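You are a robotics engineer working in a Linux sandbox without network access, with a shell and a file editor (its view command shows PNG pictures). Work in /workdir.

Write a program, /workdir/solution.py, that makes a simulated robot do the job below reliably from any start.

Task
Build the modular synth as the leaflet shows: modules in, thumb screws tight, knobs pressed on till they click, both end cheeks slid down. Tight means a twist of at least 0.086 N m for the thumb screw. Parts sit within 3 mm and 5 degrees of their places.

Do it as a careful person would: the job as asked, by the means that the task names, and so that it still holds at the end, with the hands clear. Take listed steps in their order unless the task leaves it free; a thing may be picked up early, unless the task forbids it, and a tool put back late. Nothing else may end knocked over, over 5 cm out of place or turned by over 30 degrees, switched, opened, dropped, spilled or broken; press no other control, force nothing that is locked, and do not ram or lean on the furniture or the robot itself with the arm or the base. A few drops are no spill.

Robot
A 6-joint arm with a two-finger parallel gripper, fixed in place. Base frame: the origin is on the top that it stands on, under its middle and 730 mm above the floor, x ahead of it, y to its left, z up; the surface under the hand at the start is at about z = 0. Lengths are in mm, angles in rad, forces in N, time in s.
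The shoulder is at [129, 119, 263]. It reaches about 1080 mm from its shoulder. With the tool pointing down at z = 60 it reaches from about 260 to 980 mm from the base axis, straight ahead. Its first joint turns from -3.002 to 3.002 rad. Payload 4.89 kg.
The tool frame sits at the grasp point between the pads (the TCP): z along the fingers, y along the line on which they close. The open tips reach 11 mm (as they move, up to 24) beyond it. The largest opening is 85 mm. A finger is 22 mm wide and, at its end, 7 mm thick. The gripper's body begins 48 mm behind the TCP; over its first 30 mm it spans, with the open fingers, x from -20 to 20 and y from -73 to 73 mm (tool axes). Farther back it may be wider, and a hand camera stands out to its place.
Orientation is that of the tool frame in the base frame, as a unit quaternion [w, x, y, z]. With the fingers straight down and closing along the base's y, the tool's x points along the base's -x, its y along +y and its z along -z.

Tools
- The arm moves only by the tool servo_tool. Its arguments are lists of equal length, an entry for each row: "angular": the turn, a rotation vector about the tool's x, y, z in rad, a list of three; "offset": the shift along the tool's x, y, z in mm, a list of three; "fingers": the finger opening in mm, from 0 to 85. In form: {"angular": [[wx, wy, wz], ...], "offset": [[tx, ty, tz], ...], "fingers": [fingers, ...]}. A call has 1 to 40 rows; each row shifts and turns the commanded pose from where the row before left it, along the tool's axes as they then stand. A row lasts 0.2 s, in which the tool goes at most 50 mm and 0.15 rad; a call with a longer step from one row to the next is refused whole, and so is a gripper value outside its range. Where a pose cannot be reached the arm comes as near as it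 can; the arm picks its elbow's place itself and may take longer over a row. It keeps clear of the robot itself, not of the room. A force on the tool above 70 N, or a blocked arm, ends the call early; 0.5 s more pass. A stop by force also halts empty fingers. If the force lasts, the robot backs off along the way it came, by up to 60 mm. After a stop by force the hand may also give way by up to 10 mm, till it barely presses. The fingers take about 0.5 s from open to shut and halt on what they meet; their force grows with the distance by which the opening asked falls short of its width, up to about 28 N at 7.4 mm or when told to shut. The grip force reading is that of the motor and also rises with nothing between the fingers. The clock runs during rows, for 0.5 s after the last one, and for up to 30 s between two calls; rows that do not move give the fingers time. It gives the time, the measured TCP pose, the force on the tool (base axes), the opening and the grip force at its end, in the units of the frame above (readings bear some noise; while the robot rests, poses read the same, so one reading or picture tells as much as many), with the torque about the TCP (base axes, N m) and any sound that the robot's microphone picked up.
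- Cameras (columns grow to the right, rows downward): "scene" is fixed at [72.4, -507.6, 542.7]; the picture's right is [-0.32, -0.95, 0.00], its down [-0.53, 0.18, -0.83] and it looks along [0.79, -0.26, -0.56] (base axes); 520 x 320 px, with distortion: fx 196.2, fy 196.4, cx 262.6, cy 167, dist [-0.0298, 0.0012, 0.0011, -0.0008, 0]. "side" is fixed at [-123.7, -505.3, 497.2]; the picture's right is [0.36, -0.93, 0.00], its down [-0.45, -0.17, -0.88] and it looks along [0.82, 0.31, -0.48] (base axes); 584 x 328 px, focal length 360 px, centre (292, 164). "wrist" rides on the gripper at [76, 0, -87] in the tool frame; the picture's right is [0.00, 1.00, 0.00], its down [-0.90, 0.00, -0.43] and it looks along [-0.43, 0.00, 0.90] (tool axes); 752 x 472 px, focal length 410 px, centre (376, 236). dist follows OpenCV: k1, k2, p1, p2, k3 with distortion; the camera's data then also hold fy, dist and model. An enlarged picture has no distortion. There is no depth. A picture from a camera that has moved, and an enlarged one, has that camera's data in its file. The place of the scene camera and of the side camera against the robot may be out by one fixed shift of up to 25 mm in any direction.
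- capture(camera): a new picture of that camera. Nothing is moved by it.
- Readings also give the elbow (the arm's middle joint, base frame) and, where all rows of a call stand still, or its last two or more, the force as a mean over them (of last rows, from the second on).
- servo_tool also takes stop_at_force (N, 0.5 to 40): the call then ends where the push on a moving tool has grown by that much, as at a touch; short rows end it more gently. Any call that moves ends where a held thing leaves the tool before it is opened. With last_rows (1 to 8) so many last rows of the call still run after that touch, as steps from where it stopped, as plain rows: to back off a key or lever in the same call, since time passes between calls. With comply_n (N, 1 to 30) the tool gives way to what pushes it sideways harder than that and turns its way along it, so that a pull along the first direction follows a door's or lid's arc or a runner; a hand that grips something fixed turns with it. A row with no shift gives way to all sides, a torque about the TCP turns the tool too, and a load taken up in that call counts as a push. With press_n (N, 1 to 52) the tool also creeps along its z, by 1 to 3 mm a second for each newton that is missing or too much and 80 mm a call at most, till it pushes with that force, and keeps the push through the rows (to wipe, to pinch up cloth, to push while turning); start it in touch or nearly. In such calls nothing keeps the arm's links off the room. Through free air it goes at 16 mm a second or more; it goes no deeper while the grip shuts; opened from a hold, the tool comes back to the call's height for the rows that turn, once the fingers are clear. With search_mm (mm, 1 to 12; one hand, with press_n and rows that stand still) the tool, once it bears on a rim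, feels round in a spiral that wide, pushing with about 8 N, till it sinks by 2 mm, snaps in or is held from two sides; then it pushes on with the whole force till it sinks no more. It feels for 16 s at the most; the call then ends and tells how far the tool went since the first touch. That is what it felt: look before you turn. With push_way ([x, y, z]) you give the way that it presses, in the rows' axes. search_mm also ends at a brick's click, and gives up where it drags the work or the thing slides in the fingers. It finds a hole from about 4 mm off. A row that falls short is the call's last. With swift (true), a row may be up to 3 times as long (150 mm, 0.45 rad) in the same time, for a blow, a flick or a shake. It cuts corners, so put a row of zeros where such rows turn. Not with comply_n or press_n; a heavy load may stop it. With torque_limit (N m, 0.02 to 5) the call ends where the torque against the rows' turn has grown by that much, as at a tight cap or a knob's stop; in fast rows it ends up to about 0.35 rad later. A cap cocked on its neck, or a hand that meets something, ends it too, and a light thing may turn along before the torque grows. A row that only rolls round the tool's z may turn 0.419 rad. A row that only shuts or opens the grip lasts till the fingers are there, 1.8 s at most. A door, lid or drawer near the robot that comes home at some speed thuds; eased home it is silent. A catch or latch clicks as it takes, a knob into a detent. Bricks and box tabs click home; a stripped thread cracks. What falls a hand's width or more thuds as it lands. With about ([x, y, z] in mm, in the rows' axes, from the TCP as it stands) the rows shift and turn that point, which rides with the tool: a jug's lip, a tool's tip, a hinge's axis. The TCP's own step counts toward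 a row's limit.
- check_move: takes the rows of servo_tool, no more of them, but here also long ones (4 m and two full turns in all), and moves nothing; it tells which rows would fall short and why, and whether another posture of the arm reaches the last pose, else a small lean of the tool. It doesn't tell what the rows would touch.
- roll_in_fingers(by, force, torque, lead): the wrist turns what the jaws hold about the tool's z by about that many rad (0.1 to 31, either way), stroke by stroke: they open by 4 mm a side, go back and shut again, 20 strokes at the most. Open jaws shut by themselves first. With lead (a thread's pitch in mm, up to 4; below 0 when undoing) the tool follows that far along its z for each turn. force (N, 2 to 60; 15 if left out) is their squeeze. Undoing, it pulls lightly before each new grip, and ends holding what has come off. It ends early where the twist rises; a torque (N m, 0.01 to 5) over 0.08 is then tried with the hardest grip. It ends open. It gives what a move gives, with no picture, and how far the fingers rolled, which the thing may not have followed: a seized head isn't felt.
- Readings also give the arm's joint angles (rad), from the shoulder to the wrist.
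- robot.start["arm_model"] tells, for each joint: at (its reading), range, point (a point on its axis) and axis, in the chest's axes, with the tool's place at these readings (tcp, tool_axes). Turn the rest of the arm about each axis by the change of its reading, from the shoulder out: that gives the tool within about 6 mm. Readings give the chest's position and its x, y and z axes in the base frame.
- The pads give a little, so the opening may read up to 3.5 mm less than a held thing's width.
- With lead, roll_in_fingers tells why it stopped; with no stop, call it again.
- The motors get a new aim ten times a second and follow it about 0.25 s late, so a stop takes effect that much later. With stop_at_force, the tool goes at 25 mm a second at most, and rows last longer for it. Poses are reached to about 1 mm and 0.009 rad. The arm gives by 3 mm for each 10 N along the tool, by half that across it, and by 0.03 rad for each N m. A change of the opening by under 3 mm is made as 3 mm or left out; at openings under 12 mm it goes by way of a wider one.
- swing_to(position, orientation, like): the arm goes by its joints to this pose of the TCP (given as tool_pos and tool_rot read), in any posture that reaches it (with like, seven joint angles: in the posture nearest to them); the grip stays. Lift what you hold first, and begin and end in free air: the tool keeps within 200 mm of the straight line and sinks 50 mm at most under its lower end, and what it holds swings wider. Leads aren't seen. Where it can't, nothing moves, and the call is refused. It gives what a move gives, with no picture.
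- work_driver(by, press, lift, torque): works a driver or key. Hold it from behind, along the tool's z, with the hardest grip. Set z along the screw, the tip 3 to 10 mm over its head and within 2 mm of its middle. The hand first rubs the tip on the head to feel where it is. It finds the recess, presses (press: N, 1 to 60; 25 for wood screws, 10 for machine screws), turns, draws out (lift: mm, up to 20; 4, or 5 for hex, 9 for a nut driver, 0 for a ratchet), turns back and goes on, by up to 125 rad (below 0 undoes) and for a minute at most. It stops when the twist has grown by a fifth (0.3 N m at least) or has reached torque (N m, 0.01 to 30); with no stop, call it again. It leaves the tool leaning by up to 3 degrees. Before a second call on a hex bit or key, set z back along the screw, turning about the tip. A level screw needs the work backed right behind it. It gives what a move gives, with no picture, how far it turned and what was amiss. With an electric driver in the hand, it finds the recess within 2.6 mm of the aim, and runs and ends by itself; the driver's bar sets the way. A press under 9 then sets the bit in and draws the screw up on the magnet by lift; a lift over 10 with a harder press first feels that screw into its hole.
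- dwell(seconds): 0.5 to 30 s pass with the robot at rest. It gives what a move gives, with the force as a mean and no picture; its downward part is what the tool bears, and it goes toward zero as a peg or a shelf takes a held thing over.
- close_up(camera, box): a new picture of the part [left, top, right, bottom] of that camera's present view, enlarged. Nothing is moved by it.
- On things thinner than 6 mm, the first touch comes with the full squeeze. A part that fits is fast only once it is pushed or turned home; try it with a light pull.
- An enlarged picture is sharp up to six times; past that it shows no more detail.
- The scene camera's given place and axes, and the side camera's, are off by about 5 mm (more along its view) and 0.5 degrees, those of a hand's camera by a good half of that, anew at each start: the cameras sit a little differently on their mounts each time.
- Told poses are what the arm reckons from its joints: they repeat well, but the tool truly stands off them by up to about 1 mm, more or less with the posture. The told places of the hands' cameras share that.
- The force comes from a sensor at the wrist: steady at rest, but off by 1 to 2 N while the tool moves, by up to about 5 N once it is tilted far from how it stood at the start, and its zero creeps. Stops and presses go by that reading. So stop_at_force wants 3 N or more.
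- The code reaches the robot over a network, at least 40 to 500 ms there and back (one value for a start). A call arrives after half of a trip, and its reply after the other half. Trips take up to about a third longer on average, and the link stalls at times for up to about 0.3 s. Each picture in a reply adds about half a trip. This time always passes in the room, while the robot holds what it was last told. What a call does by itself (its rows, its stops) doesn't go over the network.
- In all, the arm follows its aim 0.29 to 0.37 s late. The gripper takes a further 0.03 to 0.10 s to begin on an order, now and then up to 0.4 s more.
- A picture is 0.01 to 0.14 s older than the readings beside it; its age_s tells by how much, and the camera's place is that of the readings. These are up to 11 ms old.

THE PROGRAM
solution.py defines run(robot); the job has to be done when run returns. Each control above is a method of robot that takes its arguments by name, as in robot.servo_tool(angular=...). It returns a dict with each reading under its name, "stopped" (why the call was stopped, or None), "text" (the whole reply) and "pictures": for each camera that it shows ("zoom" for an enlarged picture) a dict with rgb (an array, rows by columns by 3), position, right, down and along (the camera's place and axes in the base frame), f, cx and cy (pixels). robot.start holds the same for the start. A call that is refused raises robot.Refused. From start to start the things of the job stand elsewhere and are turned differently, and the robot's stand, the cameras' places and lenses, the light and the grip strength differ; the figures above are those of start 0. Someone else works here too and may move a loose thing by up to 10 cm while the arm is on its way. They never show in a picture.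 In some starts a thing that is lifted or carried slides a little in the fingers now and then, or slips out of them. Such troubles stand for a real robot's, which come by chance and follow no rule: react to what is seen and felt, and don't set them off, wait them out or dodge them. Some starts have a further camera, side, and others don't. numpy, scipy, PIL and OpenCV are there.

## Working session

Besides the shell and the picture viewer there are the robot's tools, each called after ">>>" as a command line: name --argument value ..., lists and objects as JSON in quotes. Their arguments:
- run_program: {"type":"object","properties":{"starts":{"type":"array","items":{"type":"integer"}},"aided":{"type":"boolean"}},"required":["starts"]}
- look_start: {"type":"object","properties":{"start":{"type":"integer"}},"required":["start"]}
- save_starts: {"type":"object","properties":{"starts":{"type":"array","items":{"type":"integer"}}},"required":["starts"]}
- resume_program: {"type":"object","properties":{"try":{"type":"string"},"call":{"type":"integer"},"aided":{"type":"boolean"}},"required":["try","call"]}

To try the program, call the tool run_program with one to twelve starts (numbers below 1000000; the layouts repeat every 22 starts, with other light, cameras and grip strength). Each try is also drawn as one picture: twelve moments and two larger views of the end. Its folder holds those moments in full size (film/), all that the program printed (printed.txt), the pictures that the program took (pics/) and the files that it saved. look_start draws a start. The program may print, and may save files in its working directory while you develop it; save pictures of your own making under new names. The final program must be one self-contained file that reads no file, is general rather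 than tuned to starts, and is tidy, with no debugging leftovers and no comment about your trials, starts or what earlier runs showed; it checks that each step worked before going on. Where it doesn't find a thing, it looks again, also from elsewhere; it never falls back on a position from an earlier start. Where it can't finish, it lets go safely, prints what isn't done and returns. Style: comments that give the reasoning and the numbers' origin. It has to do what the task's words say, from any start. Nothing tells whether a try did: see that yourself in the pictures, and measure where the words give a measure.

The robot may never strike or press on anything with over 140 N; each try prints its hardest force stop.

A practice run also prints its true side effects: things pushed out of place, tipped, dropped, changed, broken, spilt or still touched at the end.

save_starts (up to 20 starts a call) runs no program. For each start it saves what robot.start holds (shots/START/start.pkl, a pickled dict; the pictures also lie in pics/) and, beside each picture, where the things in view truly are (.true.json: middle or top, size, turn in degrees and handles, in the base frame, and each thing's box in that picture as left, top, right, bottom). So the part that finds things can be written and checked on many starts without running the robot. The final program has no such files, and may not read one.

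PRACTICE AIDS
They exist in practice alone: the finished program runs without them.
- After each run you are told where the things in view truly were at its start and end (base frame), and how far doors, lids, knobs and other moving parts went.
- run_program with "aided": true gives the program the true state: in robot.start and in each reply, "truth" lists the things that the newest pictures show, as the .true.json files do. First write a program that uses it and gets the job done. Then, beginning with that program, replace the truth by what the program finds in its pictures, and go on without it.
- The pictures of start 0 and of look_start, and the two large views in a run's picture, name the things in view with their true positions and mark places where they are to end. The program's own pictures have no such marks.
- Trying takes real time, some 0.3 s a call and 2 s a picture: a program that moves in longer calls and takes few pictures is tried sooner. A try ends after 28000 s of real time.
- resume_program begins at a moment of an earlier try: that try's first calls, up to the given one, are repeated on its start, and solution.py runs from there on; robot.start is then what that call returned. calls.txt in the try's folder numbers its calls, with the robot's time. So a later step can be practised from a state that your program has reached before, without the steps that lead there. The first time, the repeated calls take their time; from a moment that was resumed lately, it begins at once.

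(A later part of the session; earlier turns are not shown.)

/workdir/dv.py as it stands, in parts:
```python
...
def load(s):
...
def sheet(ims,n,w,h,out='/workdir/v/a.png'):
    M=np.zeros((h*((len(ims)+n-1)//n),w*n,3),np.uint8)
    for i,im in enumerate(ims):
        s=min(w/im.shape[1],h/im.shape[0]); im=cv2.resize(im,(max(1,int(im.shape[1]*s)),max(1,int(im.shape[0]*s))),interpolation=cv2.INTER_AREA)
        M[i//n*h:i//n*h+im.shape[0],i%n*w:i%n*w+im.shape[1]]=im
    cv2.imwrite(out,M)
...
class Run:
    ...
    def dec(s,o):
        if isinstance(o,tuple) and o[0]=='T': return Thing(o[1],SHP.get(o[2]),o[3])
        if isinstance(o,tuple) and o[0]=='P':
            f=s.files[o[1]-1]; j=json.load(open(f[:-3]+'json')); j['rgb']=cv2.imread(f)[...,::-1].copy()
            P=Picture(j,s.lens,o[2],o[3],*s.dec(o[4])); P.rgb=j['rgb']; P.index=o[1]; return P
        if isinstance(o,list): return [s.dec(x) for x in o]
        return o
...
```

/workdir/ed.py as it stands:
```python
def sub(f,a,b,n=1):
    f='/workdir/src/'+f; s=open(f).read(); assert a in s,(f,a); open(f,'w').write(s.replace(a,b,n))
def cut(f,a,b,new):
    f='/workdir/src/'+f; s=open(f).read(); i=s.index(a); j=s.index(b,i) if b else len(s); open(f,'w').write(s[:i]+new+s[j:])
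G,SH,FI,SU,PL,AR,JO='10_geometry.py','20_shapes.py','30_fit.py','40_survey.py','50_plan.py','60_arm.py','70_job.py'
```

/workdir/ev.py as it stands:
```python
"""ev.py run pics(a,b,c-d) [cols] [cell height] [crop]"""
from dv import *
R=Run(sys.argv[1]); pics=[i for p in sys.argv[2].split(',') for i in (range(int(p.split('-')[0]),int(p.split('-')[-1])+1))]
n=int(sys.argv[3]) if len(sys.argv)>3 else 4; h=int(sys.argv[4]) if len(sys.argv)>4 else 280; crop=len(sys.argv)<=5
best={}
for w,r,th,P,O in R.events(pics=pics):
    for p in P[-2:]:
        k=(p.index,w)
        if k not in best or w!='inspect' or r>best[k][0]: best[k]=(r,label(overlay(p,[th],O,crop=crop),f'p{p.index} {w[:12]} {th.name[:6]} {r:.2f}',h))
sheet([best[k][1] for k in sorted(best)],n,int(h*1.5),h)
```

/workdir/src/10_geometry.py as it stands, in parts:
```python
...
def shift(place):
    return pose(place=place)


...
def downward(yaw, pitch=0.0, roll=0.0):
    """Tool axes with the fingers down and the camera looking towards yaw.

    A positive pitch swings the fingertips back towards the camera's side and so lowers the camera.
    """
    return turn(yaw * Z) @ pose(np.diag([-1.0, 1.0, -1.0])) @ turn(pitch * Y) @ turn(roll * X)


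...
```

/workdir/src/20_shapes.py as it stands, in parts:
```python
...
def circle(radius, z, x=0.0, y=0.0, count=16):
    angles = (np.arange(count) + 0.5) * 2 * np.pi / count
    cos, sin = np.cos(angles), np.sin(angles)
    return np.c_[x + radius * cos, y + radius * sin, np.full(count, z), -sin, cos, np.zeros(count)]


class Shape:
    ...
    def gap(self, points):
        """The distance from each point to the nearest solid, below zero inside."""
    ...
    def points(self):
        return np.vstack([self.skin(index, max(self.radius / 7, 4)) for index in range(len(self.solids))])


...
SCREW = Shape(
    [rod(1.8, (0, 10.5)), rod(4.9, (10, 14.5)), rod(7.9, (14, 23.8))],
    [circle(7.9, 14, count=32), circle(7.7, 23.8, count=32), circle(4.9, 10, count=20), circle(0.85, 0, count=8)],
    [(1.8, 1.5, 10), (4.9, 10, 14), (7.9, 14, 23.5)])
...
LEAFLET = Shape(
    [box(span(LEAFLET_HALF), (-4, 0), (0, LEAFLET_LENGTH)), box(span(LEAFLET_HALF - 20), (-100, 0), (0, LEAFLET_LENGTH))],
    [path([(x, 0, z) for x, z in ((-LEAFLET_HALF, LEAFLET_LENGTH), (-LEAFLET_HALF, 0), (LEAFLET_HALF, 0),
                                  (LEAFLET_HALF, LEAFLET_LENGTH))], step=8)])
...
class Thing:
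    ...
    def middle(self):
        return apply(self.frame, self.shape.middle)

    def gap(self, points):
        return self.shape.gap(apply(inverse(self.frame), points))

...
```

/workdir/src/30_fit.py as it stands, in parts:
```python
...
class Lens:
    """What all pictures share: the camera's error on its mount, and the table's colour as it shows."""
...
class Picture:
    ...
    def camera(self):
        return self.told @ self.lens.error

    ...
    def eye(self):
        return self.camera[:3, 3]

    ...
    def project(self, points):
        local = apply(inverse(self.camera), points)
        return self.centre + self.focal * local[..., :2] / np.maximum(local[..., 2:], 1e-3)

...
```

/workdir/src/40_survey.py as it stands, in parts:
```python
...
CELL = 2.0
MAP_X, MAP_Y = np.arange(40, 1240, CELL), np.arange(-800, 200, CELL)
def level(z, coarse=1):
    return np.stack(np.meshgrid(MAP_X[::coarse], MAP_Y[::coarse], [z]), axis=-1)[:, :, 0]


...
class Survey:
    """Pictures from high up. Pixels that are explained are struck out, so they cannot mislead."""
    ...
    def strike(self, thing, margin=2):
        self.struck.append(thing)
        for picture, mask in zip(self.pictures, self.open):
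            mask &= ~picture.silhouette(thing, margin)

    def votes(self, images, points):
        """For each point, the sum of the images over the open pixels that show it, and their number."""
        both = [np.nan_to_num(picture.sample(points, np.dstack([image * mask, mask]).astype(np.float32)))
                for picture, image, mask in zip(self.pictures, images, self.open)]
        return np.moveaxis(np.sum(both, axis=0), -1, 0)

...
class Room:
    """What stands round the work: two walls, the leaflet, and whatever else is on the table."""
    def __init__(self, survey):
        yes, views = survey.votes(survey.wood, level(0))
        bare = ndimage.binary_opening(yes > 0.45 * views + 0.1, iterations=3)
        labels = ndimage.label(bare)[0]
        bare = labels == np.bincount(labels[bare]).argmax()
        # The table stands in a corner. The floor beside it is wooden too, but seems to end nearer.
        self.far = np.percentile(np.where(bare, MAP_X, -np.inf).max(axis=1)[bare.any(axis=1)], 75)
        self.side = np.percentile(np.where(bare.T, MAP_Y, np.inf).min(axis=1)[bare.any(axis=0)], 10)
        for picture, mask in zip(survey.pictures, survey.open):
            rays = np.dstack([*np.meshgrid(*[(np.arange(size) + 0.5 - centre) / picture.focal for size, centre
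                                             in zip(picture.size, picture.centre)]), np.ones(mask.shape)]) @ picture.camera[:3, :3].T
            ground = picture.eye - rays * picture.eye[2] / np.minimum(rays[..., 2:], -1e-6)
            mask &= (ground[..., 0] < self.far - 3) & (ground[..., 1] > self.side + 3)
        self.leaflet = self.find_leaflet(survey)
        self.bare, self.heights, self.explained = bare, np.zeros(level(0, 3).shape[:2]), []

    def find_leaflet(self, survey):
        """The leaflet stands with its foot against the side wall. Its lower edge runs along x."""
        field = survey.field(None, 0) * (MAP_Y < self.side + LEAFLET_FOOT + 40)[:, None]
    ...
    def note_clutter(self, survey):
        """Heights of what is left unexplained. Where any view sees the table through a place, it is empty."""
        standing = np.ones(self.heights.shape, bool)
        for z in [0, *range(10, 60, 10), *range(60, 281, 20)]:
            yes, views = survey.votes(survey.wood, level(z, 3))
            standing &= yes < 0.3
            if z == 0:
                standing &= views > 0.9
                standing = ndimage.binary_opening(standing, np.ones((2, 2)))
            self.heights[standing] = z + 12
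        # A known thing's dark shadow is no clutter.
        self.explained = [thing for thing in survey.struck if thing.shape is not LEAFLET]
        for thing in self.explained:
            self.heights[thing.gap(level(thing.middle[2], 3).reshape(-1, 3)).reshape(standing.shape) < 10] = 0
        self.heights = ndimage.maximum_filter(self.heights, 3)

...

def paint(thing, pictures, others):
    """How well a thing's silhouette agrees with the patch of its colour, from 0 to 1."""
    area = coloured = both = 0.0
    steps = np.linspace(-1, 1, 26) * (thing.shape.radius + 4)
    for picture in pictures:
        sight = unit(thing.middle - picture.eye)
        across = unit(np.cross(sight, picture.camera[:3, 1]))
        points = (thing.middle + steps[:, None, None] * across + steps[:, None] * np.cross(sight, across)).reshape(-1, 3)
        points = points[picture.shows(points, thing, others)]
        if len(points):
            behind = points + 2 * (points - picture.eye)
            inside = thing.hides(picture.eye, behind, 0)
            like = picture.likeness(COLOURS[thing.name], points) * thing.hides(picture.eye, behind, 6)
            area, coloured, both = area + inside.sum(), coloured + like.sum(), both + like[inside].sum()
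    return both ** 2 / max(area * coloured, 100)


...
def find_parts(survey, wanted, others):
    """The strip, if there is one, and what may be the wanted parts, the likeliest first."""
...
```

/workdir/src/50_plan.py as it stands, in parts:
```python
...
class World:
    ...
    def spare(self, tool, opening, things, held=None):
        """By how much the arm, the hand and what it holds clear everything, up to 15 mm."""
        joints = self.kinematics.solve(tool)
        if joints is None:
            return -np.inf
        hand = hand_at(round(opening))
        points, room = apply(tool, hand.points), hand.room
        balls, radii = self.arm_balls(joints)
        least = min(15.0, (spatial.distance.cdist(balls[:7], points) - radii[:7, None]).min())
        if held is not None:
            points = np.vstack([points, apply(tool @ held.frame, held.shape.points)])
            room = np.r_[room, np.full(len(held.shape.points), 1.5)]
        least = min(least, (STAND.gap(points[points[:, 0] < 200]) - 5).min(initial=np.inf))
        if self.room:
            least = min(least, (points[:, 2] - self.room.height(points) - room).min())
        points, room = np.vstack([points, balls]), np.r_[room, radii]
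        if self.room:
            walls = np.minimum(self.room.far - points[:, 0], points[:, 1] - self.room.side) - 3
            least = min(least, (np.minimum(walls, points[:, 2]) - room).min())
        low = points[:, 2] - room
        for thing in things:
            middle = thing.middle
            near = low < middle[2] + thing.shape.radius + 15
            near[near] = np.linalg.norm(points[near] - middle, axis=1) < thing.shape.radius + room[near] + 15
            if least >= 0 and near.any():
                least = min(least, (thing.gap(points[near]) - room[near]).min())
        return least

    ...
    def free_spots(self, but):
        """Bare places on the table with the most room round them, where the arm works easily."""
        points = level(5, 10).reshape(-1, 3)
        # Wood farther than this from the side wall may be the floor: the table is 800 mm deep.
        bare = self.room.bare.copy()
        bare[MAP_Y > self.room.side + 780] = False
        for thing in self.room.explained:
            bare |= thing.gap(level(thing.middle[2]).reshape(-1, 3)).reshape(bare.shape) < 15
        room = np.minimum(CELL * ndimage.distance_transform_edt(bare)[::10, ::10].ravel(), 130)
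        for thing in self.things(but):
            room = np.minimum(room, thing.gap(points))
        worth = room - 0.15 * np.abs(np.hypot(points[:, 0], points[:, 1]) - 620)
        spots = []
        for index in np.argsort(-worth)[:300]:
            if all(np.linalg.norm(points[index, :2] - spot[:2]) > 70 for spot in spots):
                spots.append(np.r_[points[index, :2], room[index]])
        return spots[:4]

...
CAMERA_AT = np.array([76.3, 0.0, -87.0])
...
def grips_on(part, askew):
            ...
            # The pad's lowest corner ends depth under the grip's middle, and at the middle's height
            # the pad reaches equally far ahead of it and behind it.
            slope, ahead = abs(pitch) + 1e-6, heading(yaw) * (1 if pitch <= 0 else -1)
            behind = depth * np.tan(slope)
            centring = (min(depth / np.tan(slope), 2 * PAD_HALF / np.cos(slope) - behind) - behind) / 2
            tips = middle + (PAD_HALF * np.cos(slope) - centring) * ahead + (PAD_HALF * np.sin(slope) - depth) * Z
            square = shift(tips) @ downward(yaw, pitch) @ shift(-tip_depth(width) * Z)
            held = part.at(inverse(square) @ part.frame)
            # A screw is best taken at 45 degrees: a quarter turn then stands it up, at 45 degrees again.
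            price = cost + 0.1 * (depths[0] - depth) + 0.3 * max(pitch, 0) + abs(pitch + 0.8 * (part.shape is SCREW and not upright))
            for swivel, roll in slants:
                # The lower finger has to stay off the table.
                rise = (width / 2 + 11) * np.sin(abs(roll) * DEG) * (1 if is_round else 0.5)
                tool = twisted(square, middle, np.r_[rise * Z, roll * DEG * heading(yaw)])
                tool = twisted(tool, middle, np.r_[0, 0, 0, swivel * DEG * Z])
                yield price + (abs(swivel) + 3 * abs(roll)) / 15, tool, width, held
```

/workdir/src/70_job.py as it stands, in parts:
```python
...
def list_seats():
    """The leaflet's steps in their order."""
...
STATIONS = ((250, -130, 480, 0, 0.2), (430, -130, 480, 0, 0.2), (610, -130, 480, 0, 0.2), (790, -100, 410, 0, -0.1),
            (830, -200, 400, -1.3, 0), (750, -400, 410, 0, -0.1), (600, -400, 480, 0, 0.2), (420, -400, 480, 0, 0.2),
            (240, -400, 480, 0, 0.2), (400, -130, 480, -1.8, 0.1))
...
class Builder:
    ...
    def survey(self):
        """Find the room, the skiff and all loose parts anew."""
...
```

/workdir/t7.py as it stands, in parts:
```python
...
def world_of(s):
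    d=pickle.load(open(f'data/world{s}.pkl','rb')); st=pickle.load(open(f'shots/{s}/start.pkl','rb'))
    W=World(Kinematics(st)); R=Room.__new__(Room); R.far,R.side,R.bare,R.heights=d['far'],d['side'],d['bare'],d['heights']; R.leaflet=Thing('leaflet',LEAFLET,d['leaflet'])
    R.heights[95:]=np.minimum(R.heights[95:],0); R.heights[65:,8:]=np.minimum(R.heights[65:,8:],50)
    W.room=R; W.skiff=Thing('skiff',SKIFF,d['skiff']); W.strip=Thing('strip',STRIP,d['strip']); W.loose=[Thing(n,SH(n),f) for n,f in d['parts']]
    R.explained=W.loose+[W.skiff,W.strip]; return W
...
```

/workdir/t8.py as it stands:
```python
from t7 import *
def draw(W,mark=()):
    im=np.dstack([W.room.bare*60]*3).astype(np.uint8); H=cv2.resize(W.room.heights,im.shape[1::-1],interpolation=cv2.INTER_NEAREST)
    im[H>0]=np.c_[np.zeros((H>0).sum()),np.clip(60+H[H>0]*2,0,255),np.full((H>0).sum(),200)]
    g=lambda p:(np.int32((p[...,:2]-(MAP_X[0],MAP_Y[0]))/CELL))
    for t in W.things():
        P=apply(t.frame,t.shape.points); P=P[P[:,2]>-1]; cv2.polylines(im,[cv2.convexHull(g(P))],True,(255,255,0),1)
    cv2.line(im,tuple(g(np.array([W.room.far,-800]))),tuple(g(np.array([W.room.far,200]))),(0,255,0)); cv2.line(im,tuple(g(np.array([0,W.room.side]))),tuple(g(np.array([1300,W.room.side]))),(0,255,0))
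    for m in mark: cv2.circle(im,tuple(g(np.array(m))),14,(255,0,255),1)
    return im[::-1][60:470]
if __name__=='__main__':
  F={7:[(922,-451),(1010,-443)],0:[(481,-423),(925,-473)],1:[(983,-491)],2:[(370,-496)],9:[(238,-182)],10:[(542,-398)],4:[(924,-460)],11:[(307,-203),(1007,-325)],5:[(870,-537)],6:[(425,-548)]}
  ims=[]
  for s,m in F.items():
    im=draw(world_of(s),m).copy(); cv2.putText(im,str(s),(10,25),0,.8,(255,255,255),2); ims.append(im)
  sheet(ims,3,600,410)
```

>>> resume_program --try "012_start0" --call 120 --aided true

```text
start 0: the program ran to its end; ended at 608 s after 137 calls; force stops 0; side effects: none; picture: runs/013_start0/film.png
truly, at the start (base frame, mm): synth skiff middle [651.0, -166.0, 30.0], turned 157.0 degrees; oscillator module middle [449.0, -241.0, 24.0], turned 171.0 degrees; filter module middle [975.0, -212.0, 24.0], turned 107.0 degrees; envelope module middle [345.0, -206.0, 24.0], turned 7.0 degrees; amplifier module middle [843.0, -278.0, 24.0], turned -175.0 degrees; wooden end cheek middle [853.0, -409.0, 28.0], turned -99.0 degrees; wooden end cheek middle [436.0, -386.0, 28.0], turned -91.0 degrees; thumb screw middle [872.0, -26.0, 8.0], turned -110.0 degrees; thumb screw middle [688.0, -321.0, 8.0], turned 61.0 degrees; thumb screw middle [336.0, -329.0, 8.0], turned -150.0 degrees; thumb screw middle [482.0, -422.0, 8.0], turned -5.0 degrees; red knob middle [943.0, -291.0, 9.0], turned -23.0 degrees; red knob middle [484.0, -341.0, 9.0], turned 9.0 degrees; yellow knob middle [819.0, -22.0, 9.0], turned 63.0 degrees; yellow knob middle [428.0, -47.0, 9.0], turned 39.0 degrees; blue knob middle [289.0, -411.0, 9.0], turned -99.0 degrees
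truly, at the end (base frame, mm): synth skiff middle [650.0, -167.0, 30.0], turned 157.0 degrees; oscillator module middle [722.0, -197.0, 50.0], turned 157.0 degrees; filter module middle [673.0, -177.0, 50.0], turned 156.0 degrees; envelope module middle [627.0, -157.0, 50.0], turned 157.0 degrees; amplifier module middle [580.0, -136.0, 50.0], turned 156.0 degrees; wooden end cheek middle [853.0, -409.0, 28.0], turned -99.0 degrees; wooden end cheek middle [436.0, -386.0, 28.0], turned -91.0 degrees; thumb screw middle [298.0, -541.0, 8.0], turned -160.0 degrees; thumb screw middle [336.0, -329.0, 8.0], turned -150.0 degrees; thumb screw middle [482.0, -422.0, 8.0], turned -5.0 degrees; red knob middle [943.0, -291.0, 9.0], turned -23.0 degrees; red knob middle [484.0, -341.0, 9.0], turned 9.0 degrees; yellow knob middle [819.0, -22.0, 9.0], turned 63.0 degrees; yellow knob middle [428.0, -47.0, 9.0], turned 39.0 degrees; blue knob middle [289.0, -411.0, 9.0], turned -99.0 degrees; white knob middle [977.0, -379.0, 9.0], turned -115.0 degrees
thumb screw of the filter: the hand met something on its way to the screw
thumb screw of the filter: the hand met something on its way to the screw
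thumb screw of the filter: the hand met something on its way to the screw
thumb screw of the filter: the hand met something on its way to the screw
the thumb screw of the filter failed 4 times
Not done: thumb screw of the filter, thumb screw of the envelope, thumb screw of the amplifier, rear red knob, front red knob, rear yellow knob, front yellow knob, rear blue knob, front blue knob, rear white knob, front white knob, left cheek, right cheek
calls 137 pics 47 t 608 real 555 cpu 34
```

```bash
cd /workdir && sed -n 1,125p runs/013_start0/log.txt | cut -c1-220; python ev.py 013_start0 1-14 5 240
```

```text
   0 p0        0  build thumb screw of the oscillator
   0 p0        0   fetch thumb screw of the oscillator
   0 p0        0    inspect <screw [871.9 -26.3   8. ] yaw -110.8 z[-0.36, -0.93, 0.0]>
   1 p0      210     ~servo n13 f -> [884.9, -26.8, 160.6] w85.3 F[-0.4, -0.8, -0.4] 
   2 p1      210     best_of 0.68 screw
   2 p1      210     best_of 0.19 yellow knob
   2 p1      210     -> True <screw [872.3 -26.1   8. ] yaw -109.3 z[-0.33, -0.94, 0.0]> TRUE [872.0, -26.0, 8.0] yaw -110.0 tilt 91
   2 p1      210    take <screw [872.3 -26.1   8. ] yaw -109.3 z[-0.33, -0.94, 0.0]> grasp(tilt 45 w16 o32 askew False)
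   3 p1      214     ~servo n14 f -> [855.7, -74.4, 104.6] w31.9 F[0.9, 0.3, -1.4] 
   4 p2      214     merit 0.60 in take
   5 p2      217     ~servo n5 f4.0 -> [863.3, -52.0, 49.5] w31.9 F[0.8, -0.2, -1.3] 
   6 p2      218     ~servo n1 f -> [862.4, -51.8, 48.5] w31.9 F[0.6, 0.3, -1.4] 
   7 p2      220     ~servo n5 f4.0 -> [866.3, -42.2, 26.0] w31.9 F[0.6, -0.1, -1.7] 
   8 p2      221     ~servo n3 f -> [866.2, -42.2, 25.9] w15.9 F[0.5, -0.3, -1.3] 
   9 p2      223     ~servo n8 f -> [865.3, -42.9, 108.7] w15.9 F[1.0, 0.0, -1.9] 
   9 p2      223   insert thumb screw of the oscillator
  10 p2      229    ~servo n25 f -> [690.2, -267.3, 125.8] w15.9 F[0.9, 0.4, -2.0] 
  10 p2      229    measure_skiff thumb screw of the oscillator
  11 p3      229     measure_held .
  11 p3      229      fit_held 0.78 moved 0.6 0.3deg
  11 p3      229      held [-9.2 -0.4 33.9] [0.704, 0.001, -0.71] <screw [ 696.7 -251.1  107.2] yaw 66.9> TRUE [697.0, -251.0, 108.0] yaw -111.0 tilt 2
  11 p3      229     support 0.70 in measure_skiff
  11 p3      229     skiff <skiff [ 650.1 -167.6   26.6] yaw 156.8> seat <screw [ 697.7 -251.9   56.8] yaw 156.8>
  12 p3      232    ~servo n5 f8.0 -> [690.9, -268.1, 91.2] w15.9 F[0.8, -0.3, -1.6] 
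  12 p3      232    measure_skiff thumb screw of the oscillator
  13 p4      232     measure_held .
  13 p4      232      fit_held 0.84 moved 3.6 3.4deg
  13 p4      232      held [-12.1  -0.8  36.1] [0.744, -0.0, -0.668] <screw [ 697.3 -251.9   68.9] yaw 66.4 z[0.02, 0.06, 1.0]> TRUE [698.0, -252.0, 73.0] yaw -112.0 tilt 2
  13 p4      232     support 0.73 in measure_skiff
  13 p4      232     skiff <skiff [ 650.1 -167.8   26.6] yaw 156.9> seat <screw [ 697.7 -252.1   56.8] yaw 156.9>
  14 p4      233    ~servo n1 f -> [691.0, -268.9, 90.4] w15.9 F[0.5, 0.1, -1.7] 
  15 p4      234    ~servo n1 f -> [690.9, -270.2, 91.4] w15.9 F[0.7, 0.7, -1.7] 
  16 p4      235    ~servo n1 f -> [691.3, -269.5, 91.2] w15.9 F[0.4, 0.3, -1.7] 
  17 p4      236    ~servo n1 f -> [691.3, -269.7, 91.1] w15.9 F[0.7, 0.1, -1.2] 
  18 p4      238    ~servo n6 f6.0 -> [691.4, -269.4, 83.1] w15.9 F[0.6, -0.4, -1.0] 
  19 p5      238    measure_held .
  19 p5      238     fit_held 0.86 moved 6.7 14.5deg
  19 p5      238     held [-7.2 -0.4 40.6] [0.554, -0.0, -0.833] <screw [ 699.8 -248.8   62. ] yaw 66.9 z[-0.1, -0.22, 0.97]> TRUE [699.0, -252.0, 66.0] yaw -111.0 tilt 2
  19 p5      238    let_go
  20 p5      240     ~servo n3 f -> [691.4, -269.4, 83.0] w24.4 F[0.5, 0.1, -1.0] 
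  21 p5      242     ~servo n5 f -> [691.0, -269.9, 153.4] w24.4 F[0.7, -0.1, -1.8] 
  21 p5      242   finish thumb screw of the oscillator 0
  21 p5      242    measure_seated thumb screw of the oscillator
  22 p5      246     ~servo n17 f -> [621.0, -223.5, 186.4] w85.3 F[-0.7, -0.3, -1.5] 
  23 p6      246     merit 0.69 in measure_seated
  23 p6      246     -> 3.86 TRUE [698.0, -251.0, 60.0] yaw -108.0 tilt 0
  23 p6      246    tighten thumb screw of the oscillator 3.86
  23 p6      246     hand_over . 28.00 45 .
  24 p6      248      ~servo n6 f -> [697.5, -252.6, 131.1] w28.1 F[-0.3, -0.9, -0.1] 
  24 p6      248     measure_skiff thumb screw of the oscillator
  25 p7      248      support 0.55 in measure_skiff
  25 p7      248      skiff <skiff [ 650.8 -167.6   26.6] yaw 156.9> seat <screw [ 698.5 -251.8   56.8] yaw 156.9>
  26 p7      250     ~servo n2 f -> [698.7, -252.1, 100.3] w28.1 F[-0.1, -0.9, 0.2] 
  27 p7      251     ~servo n5 f4.0 -> [699.2, -251.4, 86.6] w28.1 F[-0.5, -1.0, 0.1] 
  28 p7      252     ~servo n1 f -> [698.8, -252.4, 86.7] w28.1 F[-0.5, -0.7, 0.0] 
  29 p7      253     ~servo n1 f -> [698.0, -252.2, 86.7] w28.1 F[-0.5, -0.9, 0.3] 
  30 p7      254     ~servo n1 f -> [698.4, -251.1, 86.6] w28.1 F[-0.2, -0.7, -0.1] 
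  31 p7      255     ~servo n1 f -> [699.3, -251.6, 86.5] w28.1 F[-0.1, -0.7, 0.0] 
  32 p7      317     ~roll_ n0 f -> [698.2, -250.7, 84.9] w24.9 F[-0.1, -0.3, 0.1]  fingers rolled: 18.5 strokes: 7
  33 p7      386     ~roll_ n0 f -> [697.4, -251.7, 82.6] w24.9 F[0.1, -0.7, 0.2]  fingers rolled: 18.85 strokes: 7
  34 p7      407     ~roll_ n0 f -> [697.5, -251.4, 82.4] w24.9 F[-0.1, -0.8, 0.2] the twist at the wrist rose to the torque asked for fingers rolled: 0.803 strokes: 2
  35 p7      409     ~servo n4 f -> [696.8, -251.1, 142.6] w24.9 F[-0.3, -0.8, -0.5] 
  35 p7      409    measure_seated thumb screw of the oscillator
  36 p7      411     ~servo n7 f -> [622.5, -225.0, 186.2] w84.7 F[-0.8, -0.2, -1.4] 
  37 p8      411     merit 0.71 in measure_seated
  37 p8      411     -> -1.07 TRUE [698.0, -252.0, 56.0] yaw -131.0 tilt 0
  37 p8      411  build thumb screw of the filter
  37 p8      411   fetch thumb screw of the filter
  37 p8      411    inspect <screw [ 335.7 -329.6    8. ] yaw -150.3 z[-0.87, -0.49, 0.0]>
  38 p8      414     ~servo n9 f -> [345.1, -339.4, 161.0] w84.7 F[0.1, -0.6, -0.2] 
  39 p9      414     best_of 0.66 screw
  39 p9      414     best_of 0.19 yellow knob
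  39 p9      414     -> True <screw [ 336.  -329.9    8. ] yaw -149.5 z[-0.86, -0.51, 0.0]> TRUE [336.0, -329.0, 8.0] yaw -150.0 tilt 91
  39 p9      414    take <screw [ 336.  -329.9    8. ] yaw -149.5 z[-0.86, -0.51, 0.0]> grasp(tilt 45 w16 o32 askew False)
  40 p9      418     ~servo n14 f -> [321.0, -339.6, 111.0] w31.6 F[0.2, -0.2, -1.6] 
  41 p10     418     merit 0.63 in take
  42 p10     421     ~servo n4 f4.0 -> [321.4, -338.8, 51.3] w31.6 F[0.2, -0.5, -1.4] 
  43 p10     422     ~servo n1 f -> [320.9, -337.3, 51.3] w31.6 F[0.3, -0.3, -1.8] 
  44 p10     424     ~servo n6 f4.0 -> [320.5, -337.8, 33.8] w31.6 F[0.4, -0.4, -1.4] stopped in row 6: the force on the tool changed by as much as was aske
  45 p10     425     ~servo n4 f -> [320.2, -338.6, 111.0] w31.6 F[0.2, -0.5, -2.6] 
  45 p10     425     !!! Lost the hand met something on its way to the screw
  45 p10     425   survey
  46 p10     428    ~servo n12 f -> [256.1, -96.8, 379.6] w85.3 F[0.2, -1.1, 0.0] 
  48 p11     430    ~servo n6 f -> [434.8, -96.6, 378.7] w85.3 F[-0.3, -0.7, -0.1] 
  50 p12     432    ~servo n6 f -> [614.8, -97.4, 379.7] w85.3 F[-0.4, -1.4, 0.0] 
  52 p13     434    ~servo n6 f -> [821.4, -76.0, 332.4] w85.3 F[-0.4, -1.3, -0.1] 
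  54 p14     438    ~servo n11 f -> [777.1, -226.3, 313.7] w85.3 F[0.3, -0.8, -0.2] 
  56 p15     441    ~servo n11 f -> [780.7, -375.3, 329.9] w85.3 F[-0.1, -0.3, -0.4] 
  58 p16     443    ~servo n6 f -> [604.8, -367.4, 379.5] w85.3 F[0.2, -1.0, -0.2] 
  60 p17     445    ~servo n6 f -> [425.2, -365.7, 380.4] w85.3 F[0.4, -1.2, 0.0] 
  62 p18     447    ~servo n6 f -> [244.9, -367.1, 379.4] w85.3 F[0.6, -1.0, 0.1] 
  64 p19     451    ~servo n14 f -> [314.8, -138.2, 384.8] w85.3 F[0.1, -1.3, -0.5] 
  65 p20     451    support 0.72 in survey
  65 p20     451    lens [ 2.1  2.9 -1.5] skiff <skiff [ 650.8 -167.6   26.6] yaw 156.9> far 1092.0 leaflet [ 672.9 -455. ]
  65 p20     451    loose white knob[978, -379] red knob[943, -292] yellow knob[427, -48] red knob[484, -342] yellow knob[819, -23] cheek[853, -410] screw[688, -322] screw[336, -330] white knob[406, -490] cheek[436, -387
  65 p20     451   fetch thumb screw of the filter
  65 p20     451    inspect <screw [ 688.1 -322.4    8. ] yaw 62.7 z[0.46, 0.89, 0.0]>
  66 p20     464     ~servo n16 f -> [702.2, -327.5, 162.5] w85.3 F[-0.5, -1.2, -0.7] 
  67 p21     464     best_of 0.64 screw
  67 p21     464     best_of 0.15 yellow knob
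  67 p21     464     -> True <screw [ 688.4 -322.2    8. ] yaw 60.6 z[0.49, 0.87, 0.0]> TRUE [688.0, -321.0, 8.0] yaw 61.0 tilt 91
  67 p21     464    bring_nearer <screw [ 688.4 -322.2    8. ] yaw 60.6 z[0.49, 0.87, 0.0]>
  67 p21     464     take <screw [ 688.4 -322.2    8. ] yaw 60.6 z[0.49, 0.87, 0.0]> grasp(tilt 12 w16 o32 askew False)
  68 p21     471      ~servo n13 f -> [699.4, -303.2, 111.4] w32.5 F[-0.3, -1.1, 0.2] 
  69 p22     471      merit 0.68 in take
  70 p22     474      ~servo n4 f4.0 -> [695.0, -308.6, 52.8] w32.5 F[-0.6, -0.8, 0.4] 
  71 p22     476      ~servo n6 f4.0 -> [694.1, -310.4, 27.0] w32.5 F[-0.5, -0.7, 0.2] 
  72 p22     478      ~servo n3 f -> [694.0, -310.3, 26.7] w15.9 F[-0.7, -0.8, 0.2] 
  73 p22     480      ~servo n8 f -> [692.7, -310.8, 109.4] w15.9 F[-0.7, -0.7, -0.6] 
  73 p22     480     put_down .
  74 p22     487      ~servo n29 f -> [294.5, -528.2, 57.7] w15.9 F[-0.7, -0.9, -0.5] 
  75 p22     488      ~servo n3 f4.0 -> [293.2, -529.0, 37.6] w15.9 F[-0.6, -1.0, -0.9] 
  76 p22     490      ~servo n7 f4.0 -> [294.0, -529.2, 26.9] w15.9 F[-0.4, -0.5, -0.2] stopped in row 7: the force on the tool changed by as much as was aske
  76 p22     490      let_go
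  77 p22     492       ~servo n3 f -> [294.0, -529.2, 26.8] w24.4 F[-0.4, -0.8, -0.5] 
  78 p22     494       ~servo n5 f -> [293.7, -528.6, 96.6] w24.4 F[-0.6, -0.8, -1.1] 
  78 p22     494    inspect <screw [ 300.3 -540.7    8. ] yaw -121.9 z[-0.49, 0.87, -0.0]>
  79 p22     495     ~servo n4 f -> [307.0, -553.3, 159.6] w85.3 F[-0.1, -1.1, -0.8] 
  80 p23     495     best_of 0.63 screw
  80 p23     495     best_of 0.18 yellow knob
  80 p23     495     -> True <screw [ 298.  -541.3    8. ] yaw 116.9 z[-0.45, 0.89, 0.0]> TRUE [298.0, -541.0, 8.0] yaw -160.0 tilt 91
  80 p23     495    take <screw [ 298.  -541.3    8. ] yaw 116.9 z[-0.45, 0.89, 0.0]> grasp(tilt 45 w16 o32 askew False)
  81 p23     502     ~servo n30 f -> [274.8, -496.7, 104.6] w32.5 F[-1.3, -0.1, -1.4] 
  82 p24     502     merit 0.55 in take
  83 p24     506     ~servo n5 f4.0 -> [285.8, -517.2, 49.3] w32.5 F[-1.5, 0.4, -0.8] 
```

View /workdir/v/a.png

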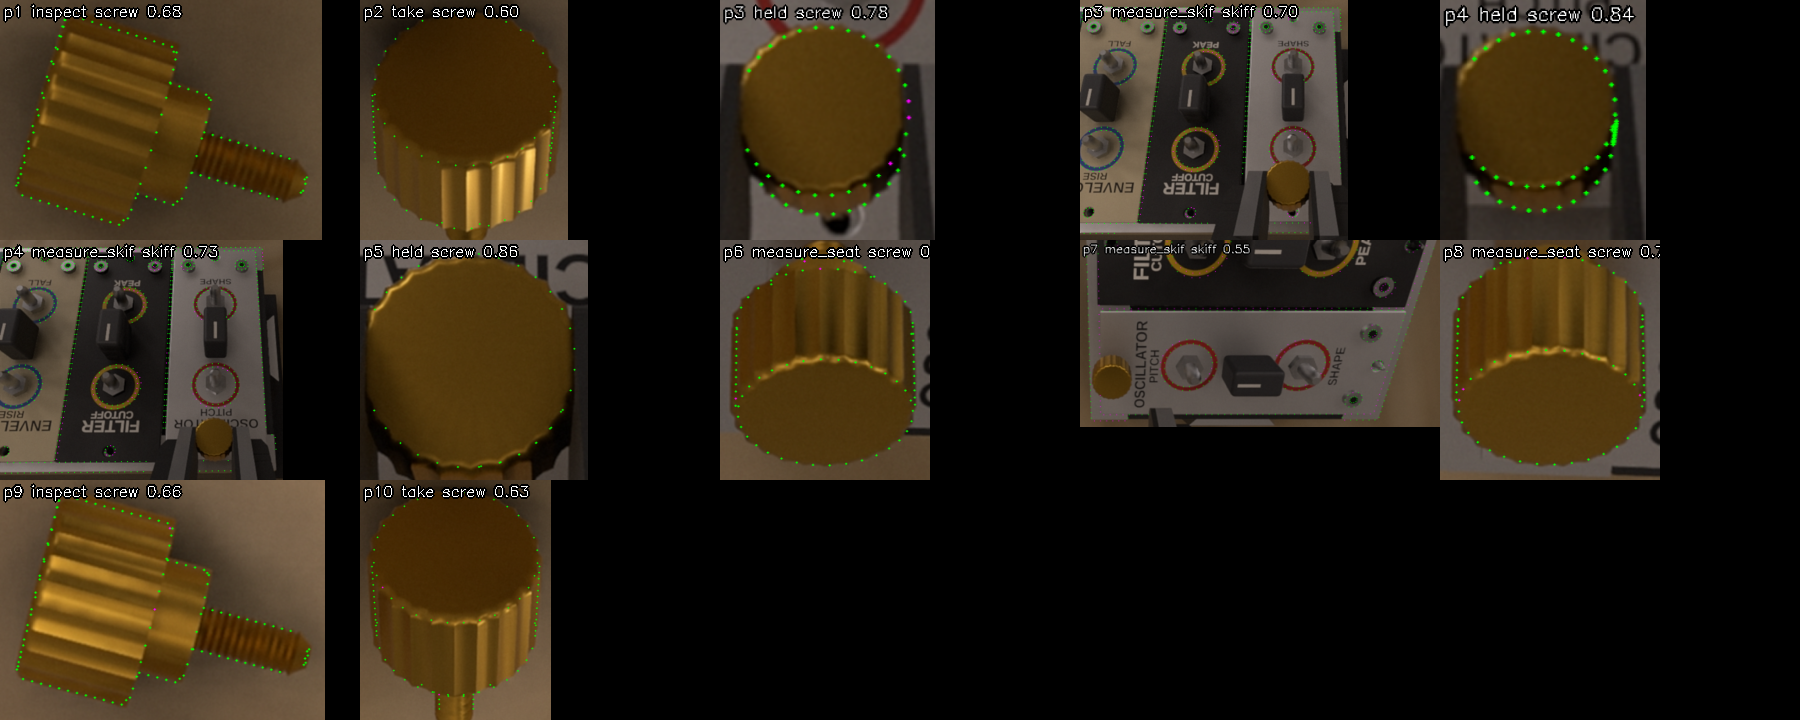

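```bash
cd /workdir && sed -n 125,135p runs/013_start0/log.txt | cut -c1-220; grep -n -B3 '!!!' runs/013_start0/log.txt | tail -12 | cut -c1-200; ls runs/013_start0/film
```

```text
  83 p24     506     ~servo n5 f4.0 -> [285.8, -517.2, 49.3] w32.5 F[-1.5, 0.4, -0.8] 
  84 p24     508     ~servo n6 f4.0 -> [289.1, -523.9, 32.5] w32.5 F[-0.9, 0.8, 1.3] stopped in row 6: the force on the tool changed by as much as was aske
  85 p24     509     ~servo n4 f -> [274.6, -495.8, 104.4] w32.5 F[-1.0, -0.1, -1.5] 
  85 p24     509     !!! Lost the hand met something on its way to the screw
  85 p24     509   survey
  86 p24     514    ~servo n19 f -> [324.4, -183.1, 380.9] w85.3 F[0.0, -1.2, -0.5] 
  88 p25     516    ~servo n6 f -> [506.0, -182.1, 377.4] w85.3 F[-0.2, -1.0, 0.0] 
  90 p26     518    ~servo n6 f -> [685.4, -182.9, 380.3] w85.3 F[-0.2, -1.0, -0.1] 
  92 p27     520    ~servo n6 f -> [889.2, -165.3, 331.0] w85.3 F[-0.5, -0.8, -0.5] 
  94 p28     524    ~servo n11 f -> [838.3, -300.1, 312.8] w85.3 F[0.0, -0.2, -0.2] 
  96 p29     527    ~servo n11 f -> [675.4, -452.2, 379.6] w85.3 F[0.6, -0.8, -0.2] 
128:  85 p24     509     !!! Lost the hand met something on its way to the screw
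--
151- 108 p35     556     ~servo n4 f4.0 -> [285.4, -517.5, 49.0] w32.5 F[-1.6, 0.3, -1.1] 
152- 109 p35     558     ~servo n6 f4.0 -> [288.8, -524.0, 32.6] w32.5 F[-0.9, 0.1, -1.0] stopped in row 6: the force on the tool changed by as much as was aske
153- 110 p35     560     ~servo n4 f -> [273.3, -496.3, 103.4] w32.5 F[-1.3, 0.1, -1.3] 
154: 110 p35     560     !!! Lost the hand met something on its way to the screw
--
178- 135 p47     605     ~servo n4 f4.0 -> [289.0, -526.1, 51.3] w31.9 F[-1.2, 0.2, -0.5] 
179- 136 p47     607     ~servo n6 f4.0 -> [289.8, -526.4, 30.8] w31.9 F[-0.8, 0.7, 0.5] stopped in row 6: the force on the tool changed by as much as was aske
180- 137 p47     608     ~servo n4 f -> [288.9, -525.2, 111.1] w31.9 F[-1.0, -0.2, -1.2] 
181: 137 p47     608     !!! Lost the hand met something on its way to the screw
182: 137 p47     608   !!! Trouble the thumb screw of the filter failed 4 times
00_0s.png
01_26s.png
02_43s.png
03_82s.png
04_109s.png
05_130s.png
06_171s.png
07_202s.png
08_255s.png
09_430s.png
10_514s.png
11_608s.png
```

View /workdir/runs/013_start0/film.png

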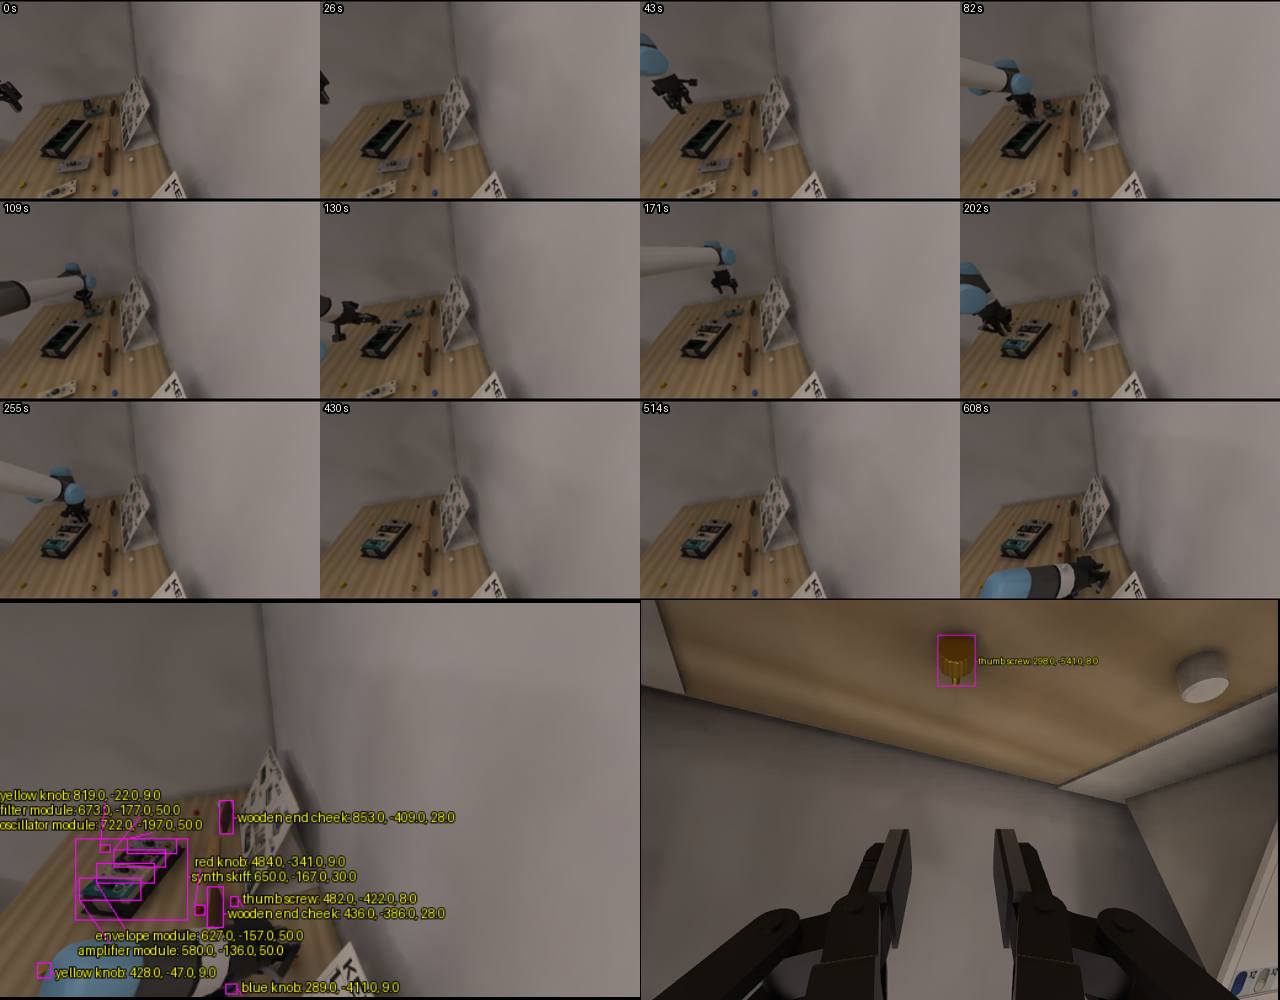

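```bash
cd /workdir && cat > p.py <<'EOF'
from dv import *
R=Run('013_start0'); ims=[]
for i in (19,):
    f=R.files[i-1]; j=json.load(open(f[:-3]+'json')); j['rgb']=cv2.imread(f)[...,::-1].copy(); L=Lens(); L.__dict__.update(R.ev[0][-1]); P=Picture(j,L,np.eye(4),85); im=j['rgb'][...,::-1].copy()
    for p in [(211,-404,0),(233,-412,0)]: cv2.circle(im,tuple(np.int32(P.project(np.array(p,float)))),5,(0,0,255),1)
    ims.append(im)
a=cv2.imread('runs/013_start0/film/11_608s.png'); print(a.shape); ims.append(a)
ims.append(cv2.imread('runs/013_start0/film/05_130s.png')[100:330,:300]); ims.append(cv2.imread('runs/013_start0/film/02_43s.png')[60:290,:300])
sheet(ims,2,800,500)
EOF
python p.py
```

```text
(400, 640, 3)
```

View /workdir/v/a.png

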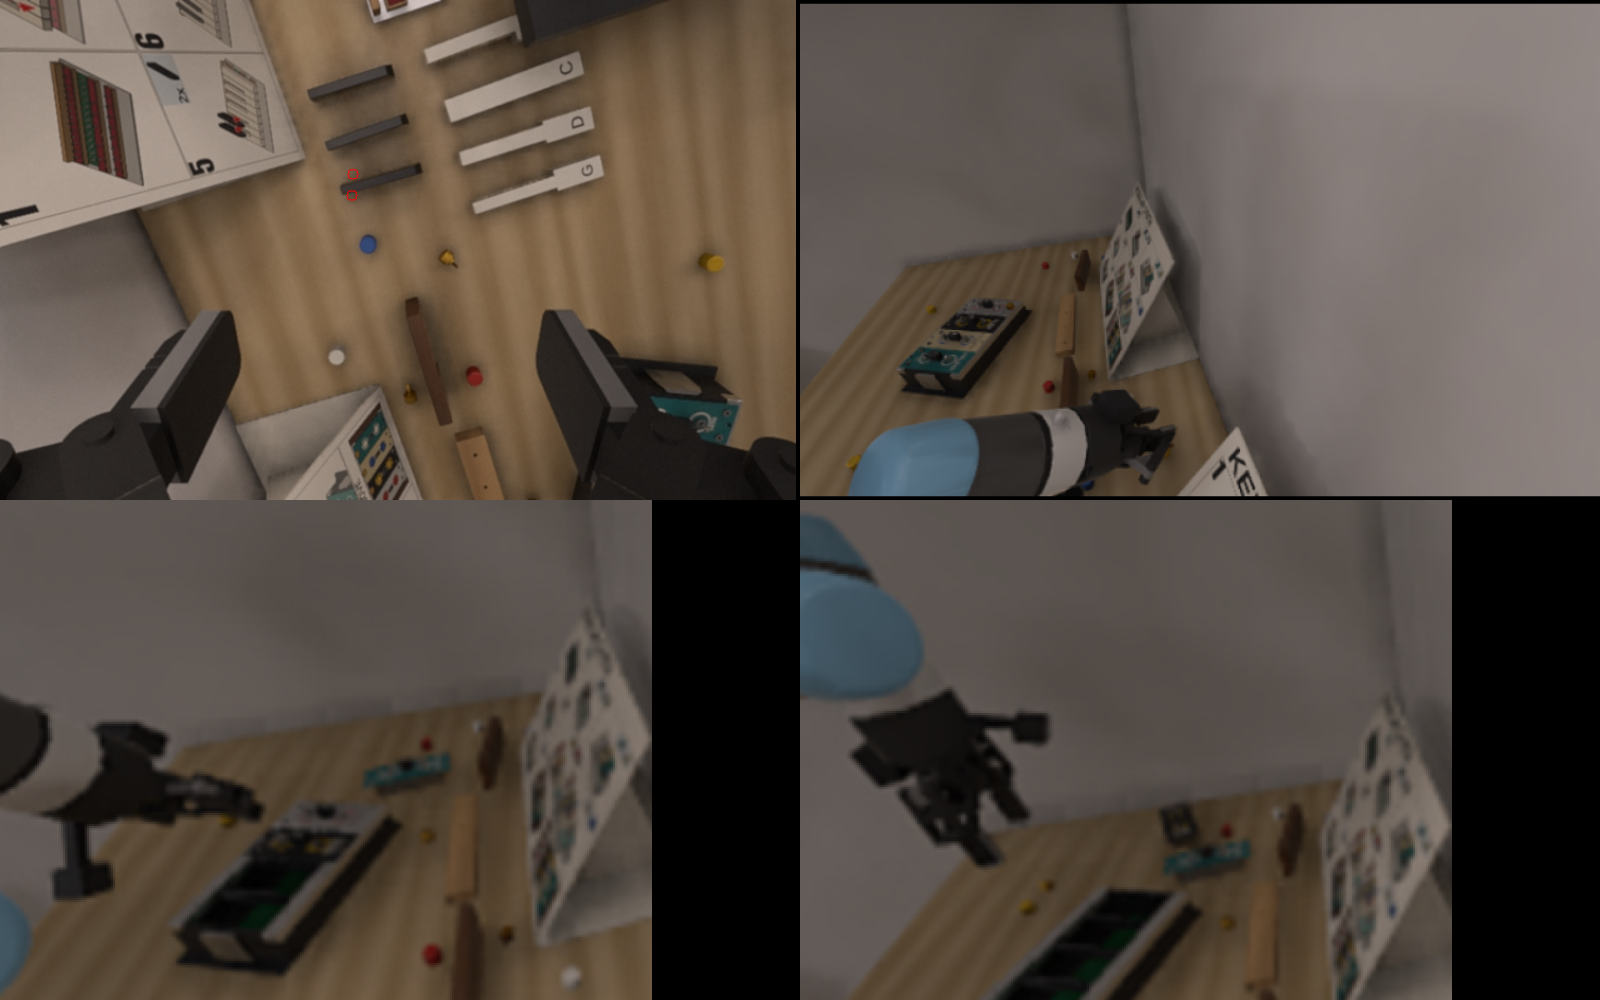

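```bash
cd /workdir && python - <<'EOF'
from ed import *
sub(G,'A positive pitch swings the fingertips back towards the camera\'s side and so lowers the camera.','A positive pitch swings the fingertips back towards the camera\'s side, which puts the camera on top.')
cut(SU,'        standing = np.ones(self.heights.shape, bool)','def paint','''        yes, views = survey.votes(survey.wood, level(0))
        standing = ndimage.binary_opening((yes < 0.3) & (views > 0.9), np.ones((2, 2)))[::2, ::2]
        # A known thing's dark shadow is no clutter.
        self.explained = [thing for thing in survey.struck if thing.shape is not LEAFLET]
        for thing in self.explained:
            standing[standing] = thing.gap(level(thing.middle[2], 2)[standing]) > 10
        for z in [*range(10, 60, 10), *range(60, 281, 20)]:
            self.heights[standing] = z + 12
            standing &= survey.votes(survey.wood, level(z, 2))[0] < 0.3
        self.heights = ndimage.maximum_filter(self.heights, 5)

    def height(self, points):
        cells = np.rint((points[:, 1::-1] - (MAP_Y[0], MAP_X[0])) / (2 * CELL)).astype(int)
        return self.heights[tuple(np.clip(cells, 0, np.array(self.heights.shape) - 1).T)]


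''')
sub(SU,'np.zeros(level(0, 3).shape[:2])','np.zeros(level(0, 2).shape[:2])')
sub(PL,'''            least = min(least, (points[:, 2] - self.room.height(points) - room).min())
''','''            # Only the fingers go so low that they could meet a small thing that was overlooked.
            least = min(least, (points[:, 2] - np.maximum(self.room.height(points), 20 * (room > 4)) - room).min())
''')
sub(PL,'''            # A screw is best taken at 45 degrees: a quarter turn then stands it up, at 45 degrees again.
            price = cost + 0.1 * (depths[0] - depth) + 0.3 * max(pitch, 0) + abs(pitch + 0.8 * (part.shape is SCREW and not upright))
''','''            # A lying screw is best taken at a slant, with the camera on top: a quarter turn then stands
            # it up with the hand slanting the other way, and the camera sees it from the side.
            price = cost + 0.1 * (depths[0] - depth) + 0.2 * max(-pitch, 0) + abs(pitch - 0.9 * (part.shape is SCREW and not upright))
''')
sub(PL,'''        worth = room - 0.15 * np.abs(np.hypot(points[:, 0], points[:, 1]) - 620)
''','''        worth = room - 0.15 * np.abs(np.hypot(points[:, 0], points[:, 1]) - 620) + 0.1 * points[:, 1]
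''')
EOF
cat > p.py <<'EOF'
from t8 import *
R=Run('012_start0'); L=R.lens; L.__dict__.update(R.ev[1][-1]); st=pickle.load(open('shots/0/start.pkl','rb'))
import zlib
P=[]
for i,(x,y,z,yaw,pitch) in enumerate(STATIONS):
    P.append(R.dec(('P',i+1,shift((x,y,z))@downward(yaw,pitch)@shift(-CAMERA_AT),85,[])))
W=world_of(0); t0=time.time(); S=Survey(P); W.room=Room(S); S.strike(W.skiff); W.strip,W.loose=find_parts(S,[s.name for s in list_seats()],[W.room.leaflet,W.skiff]); t1=time.time(); W.room.note_clutter(S); print(t1-t0,time.time()-t1)
print(W.room.heights[np.searchsorted(MAP_Y[::2],[-380,-250,-170])][:,:60:2].astype(int))
cv2.imwrite('v/a.png',cv2.resize(draw(W),None,fx=1.6,fy=1.6))
EOF
sed -i 's/R.heights\[95:\]=.*/R.heights=cv2.resize(R.heights,level(0,2).shape[1::-1],interpolation=cv2.INTER_NEAREST); R.heights[143:]=0; R.heights[98:,12:]=np.minimum(R.heights[98:,12:],42)/' t7.py; python p.py
```

```text
13.959534645080566 0.8780679702758789
[[  0   0   0   0   0   0   0   0  22  52  52  52   0   0   0   0   0   0   0   0   0   0   0   0   0   0   0   0   0   0]
 [  0   0   0 212 212 212   0   0  32  42  42  42   0   0   0  42  52  72  72  72   0   0  42  52  52   0   0   0   0  52]
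 [292 292 292 292 292 292 292 292 292 292 292 292   0   0   0  42  62  72  72   0   0   0  52  72  92  92   0   0  52  92]]
```

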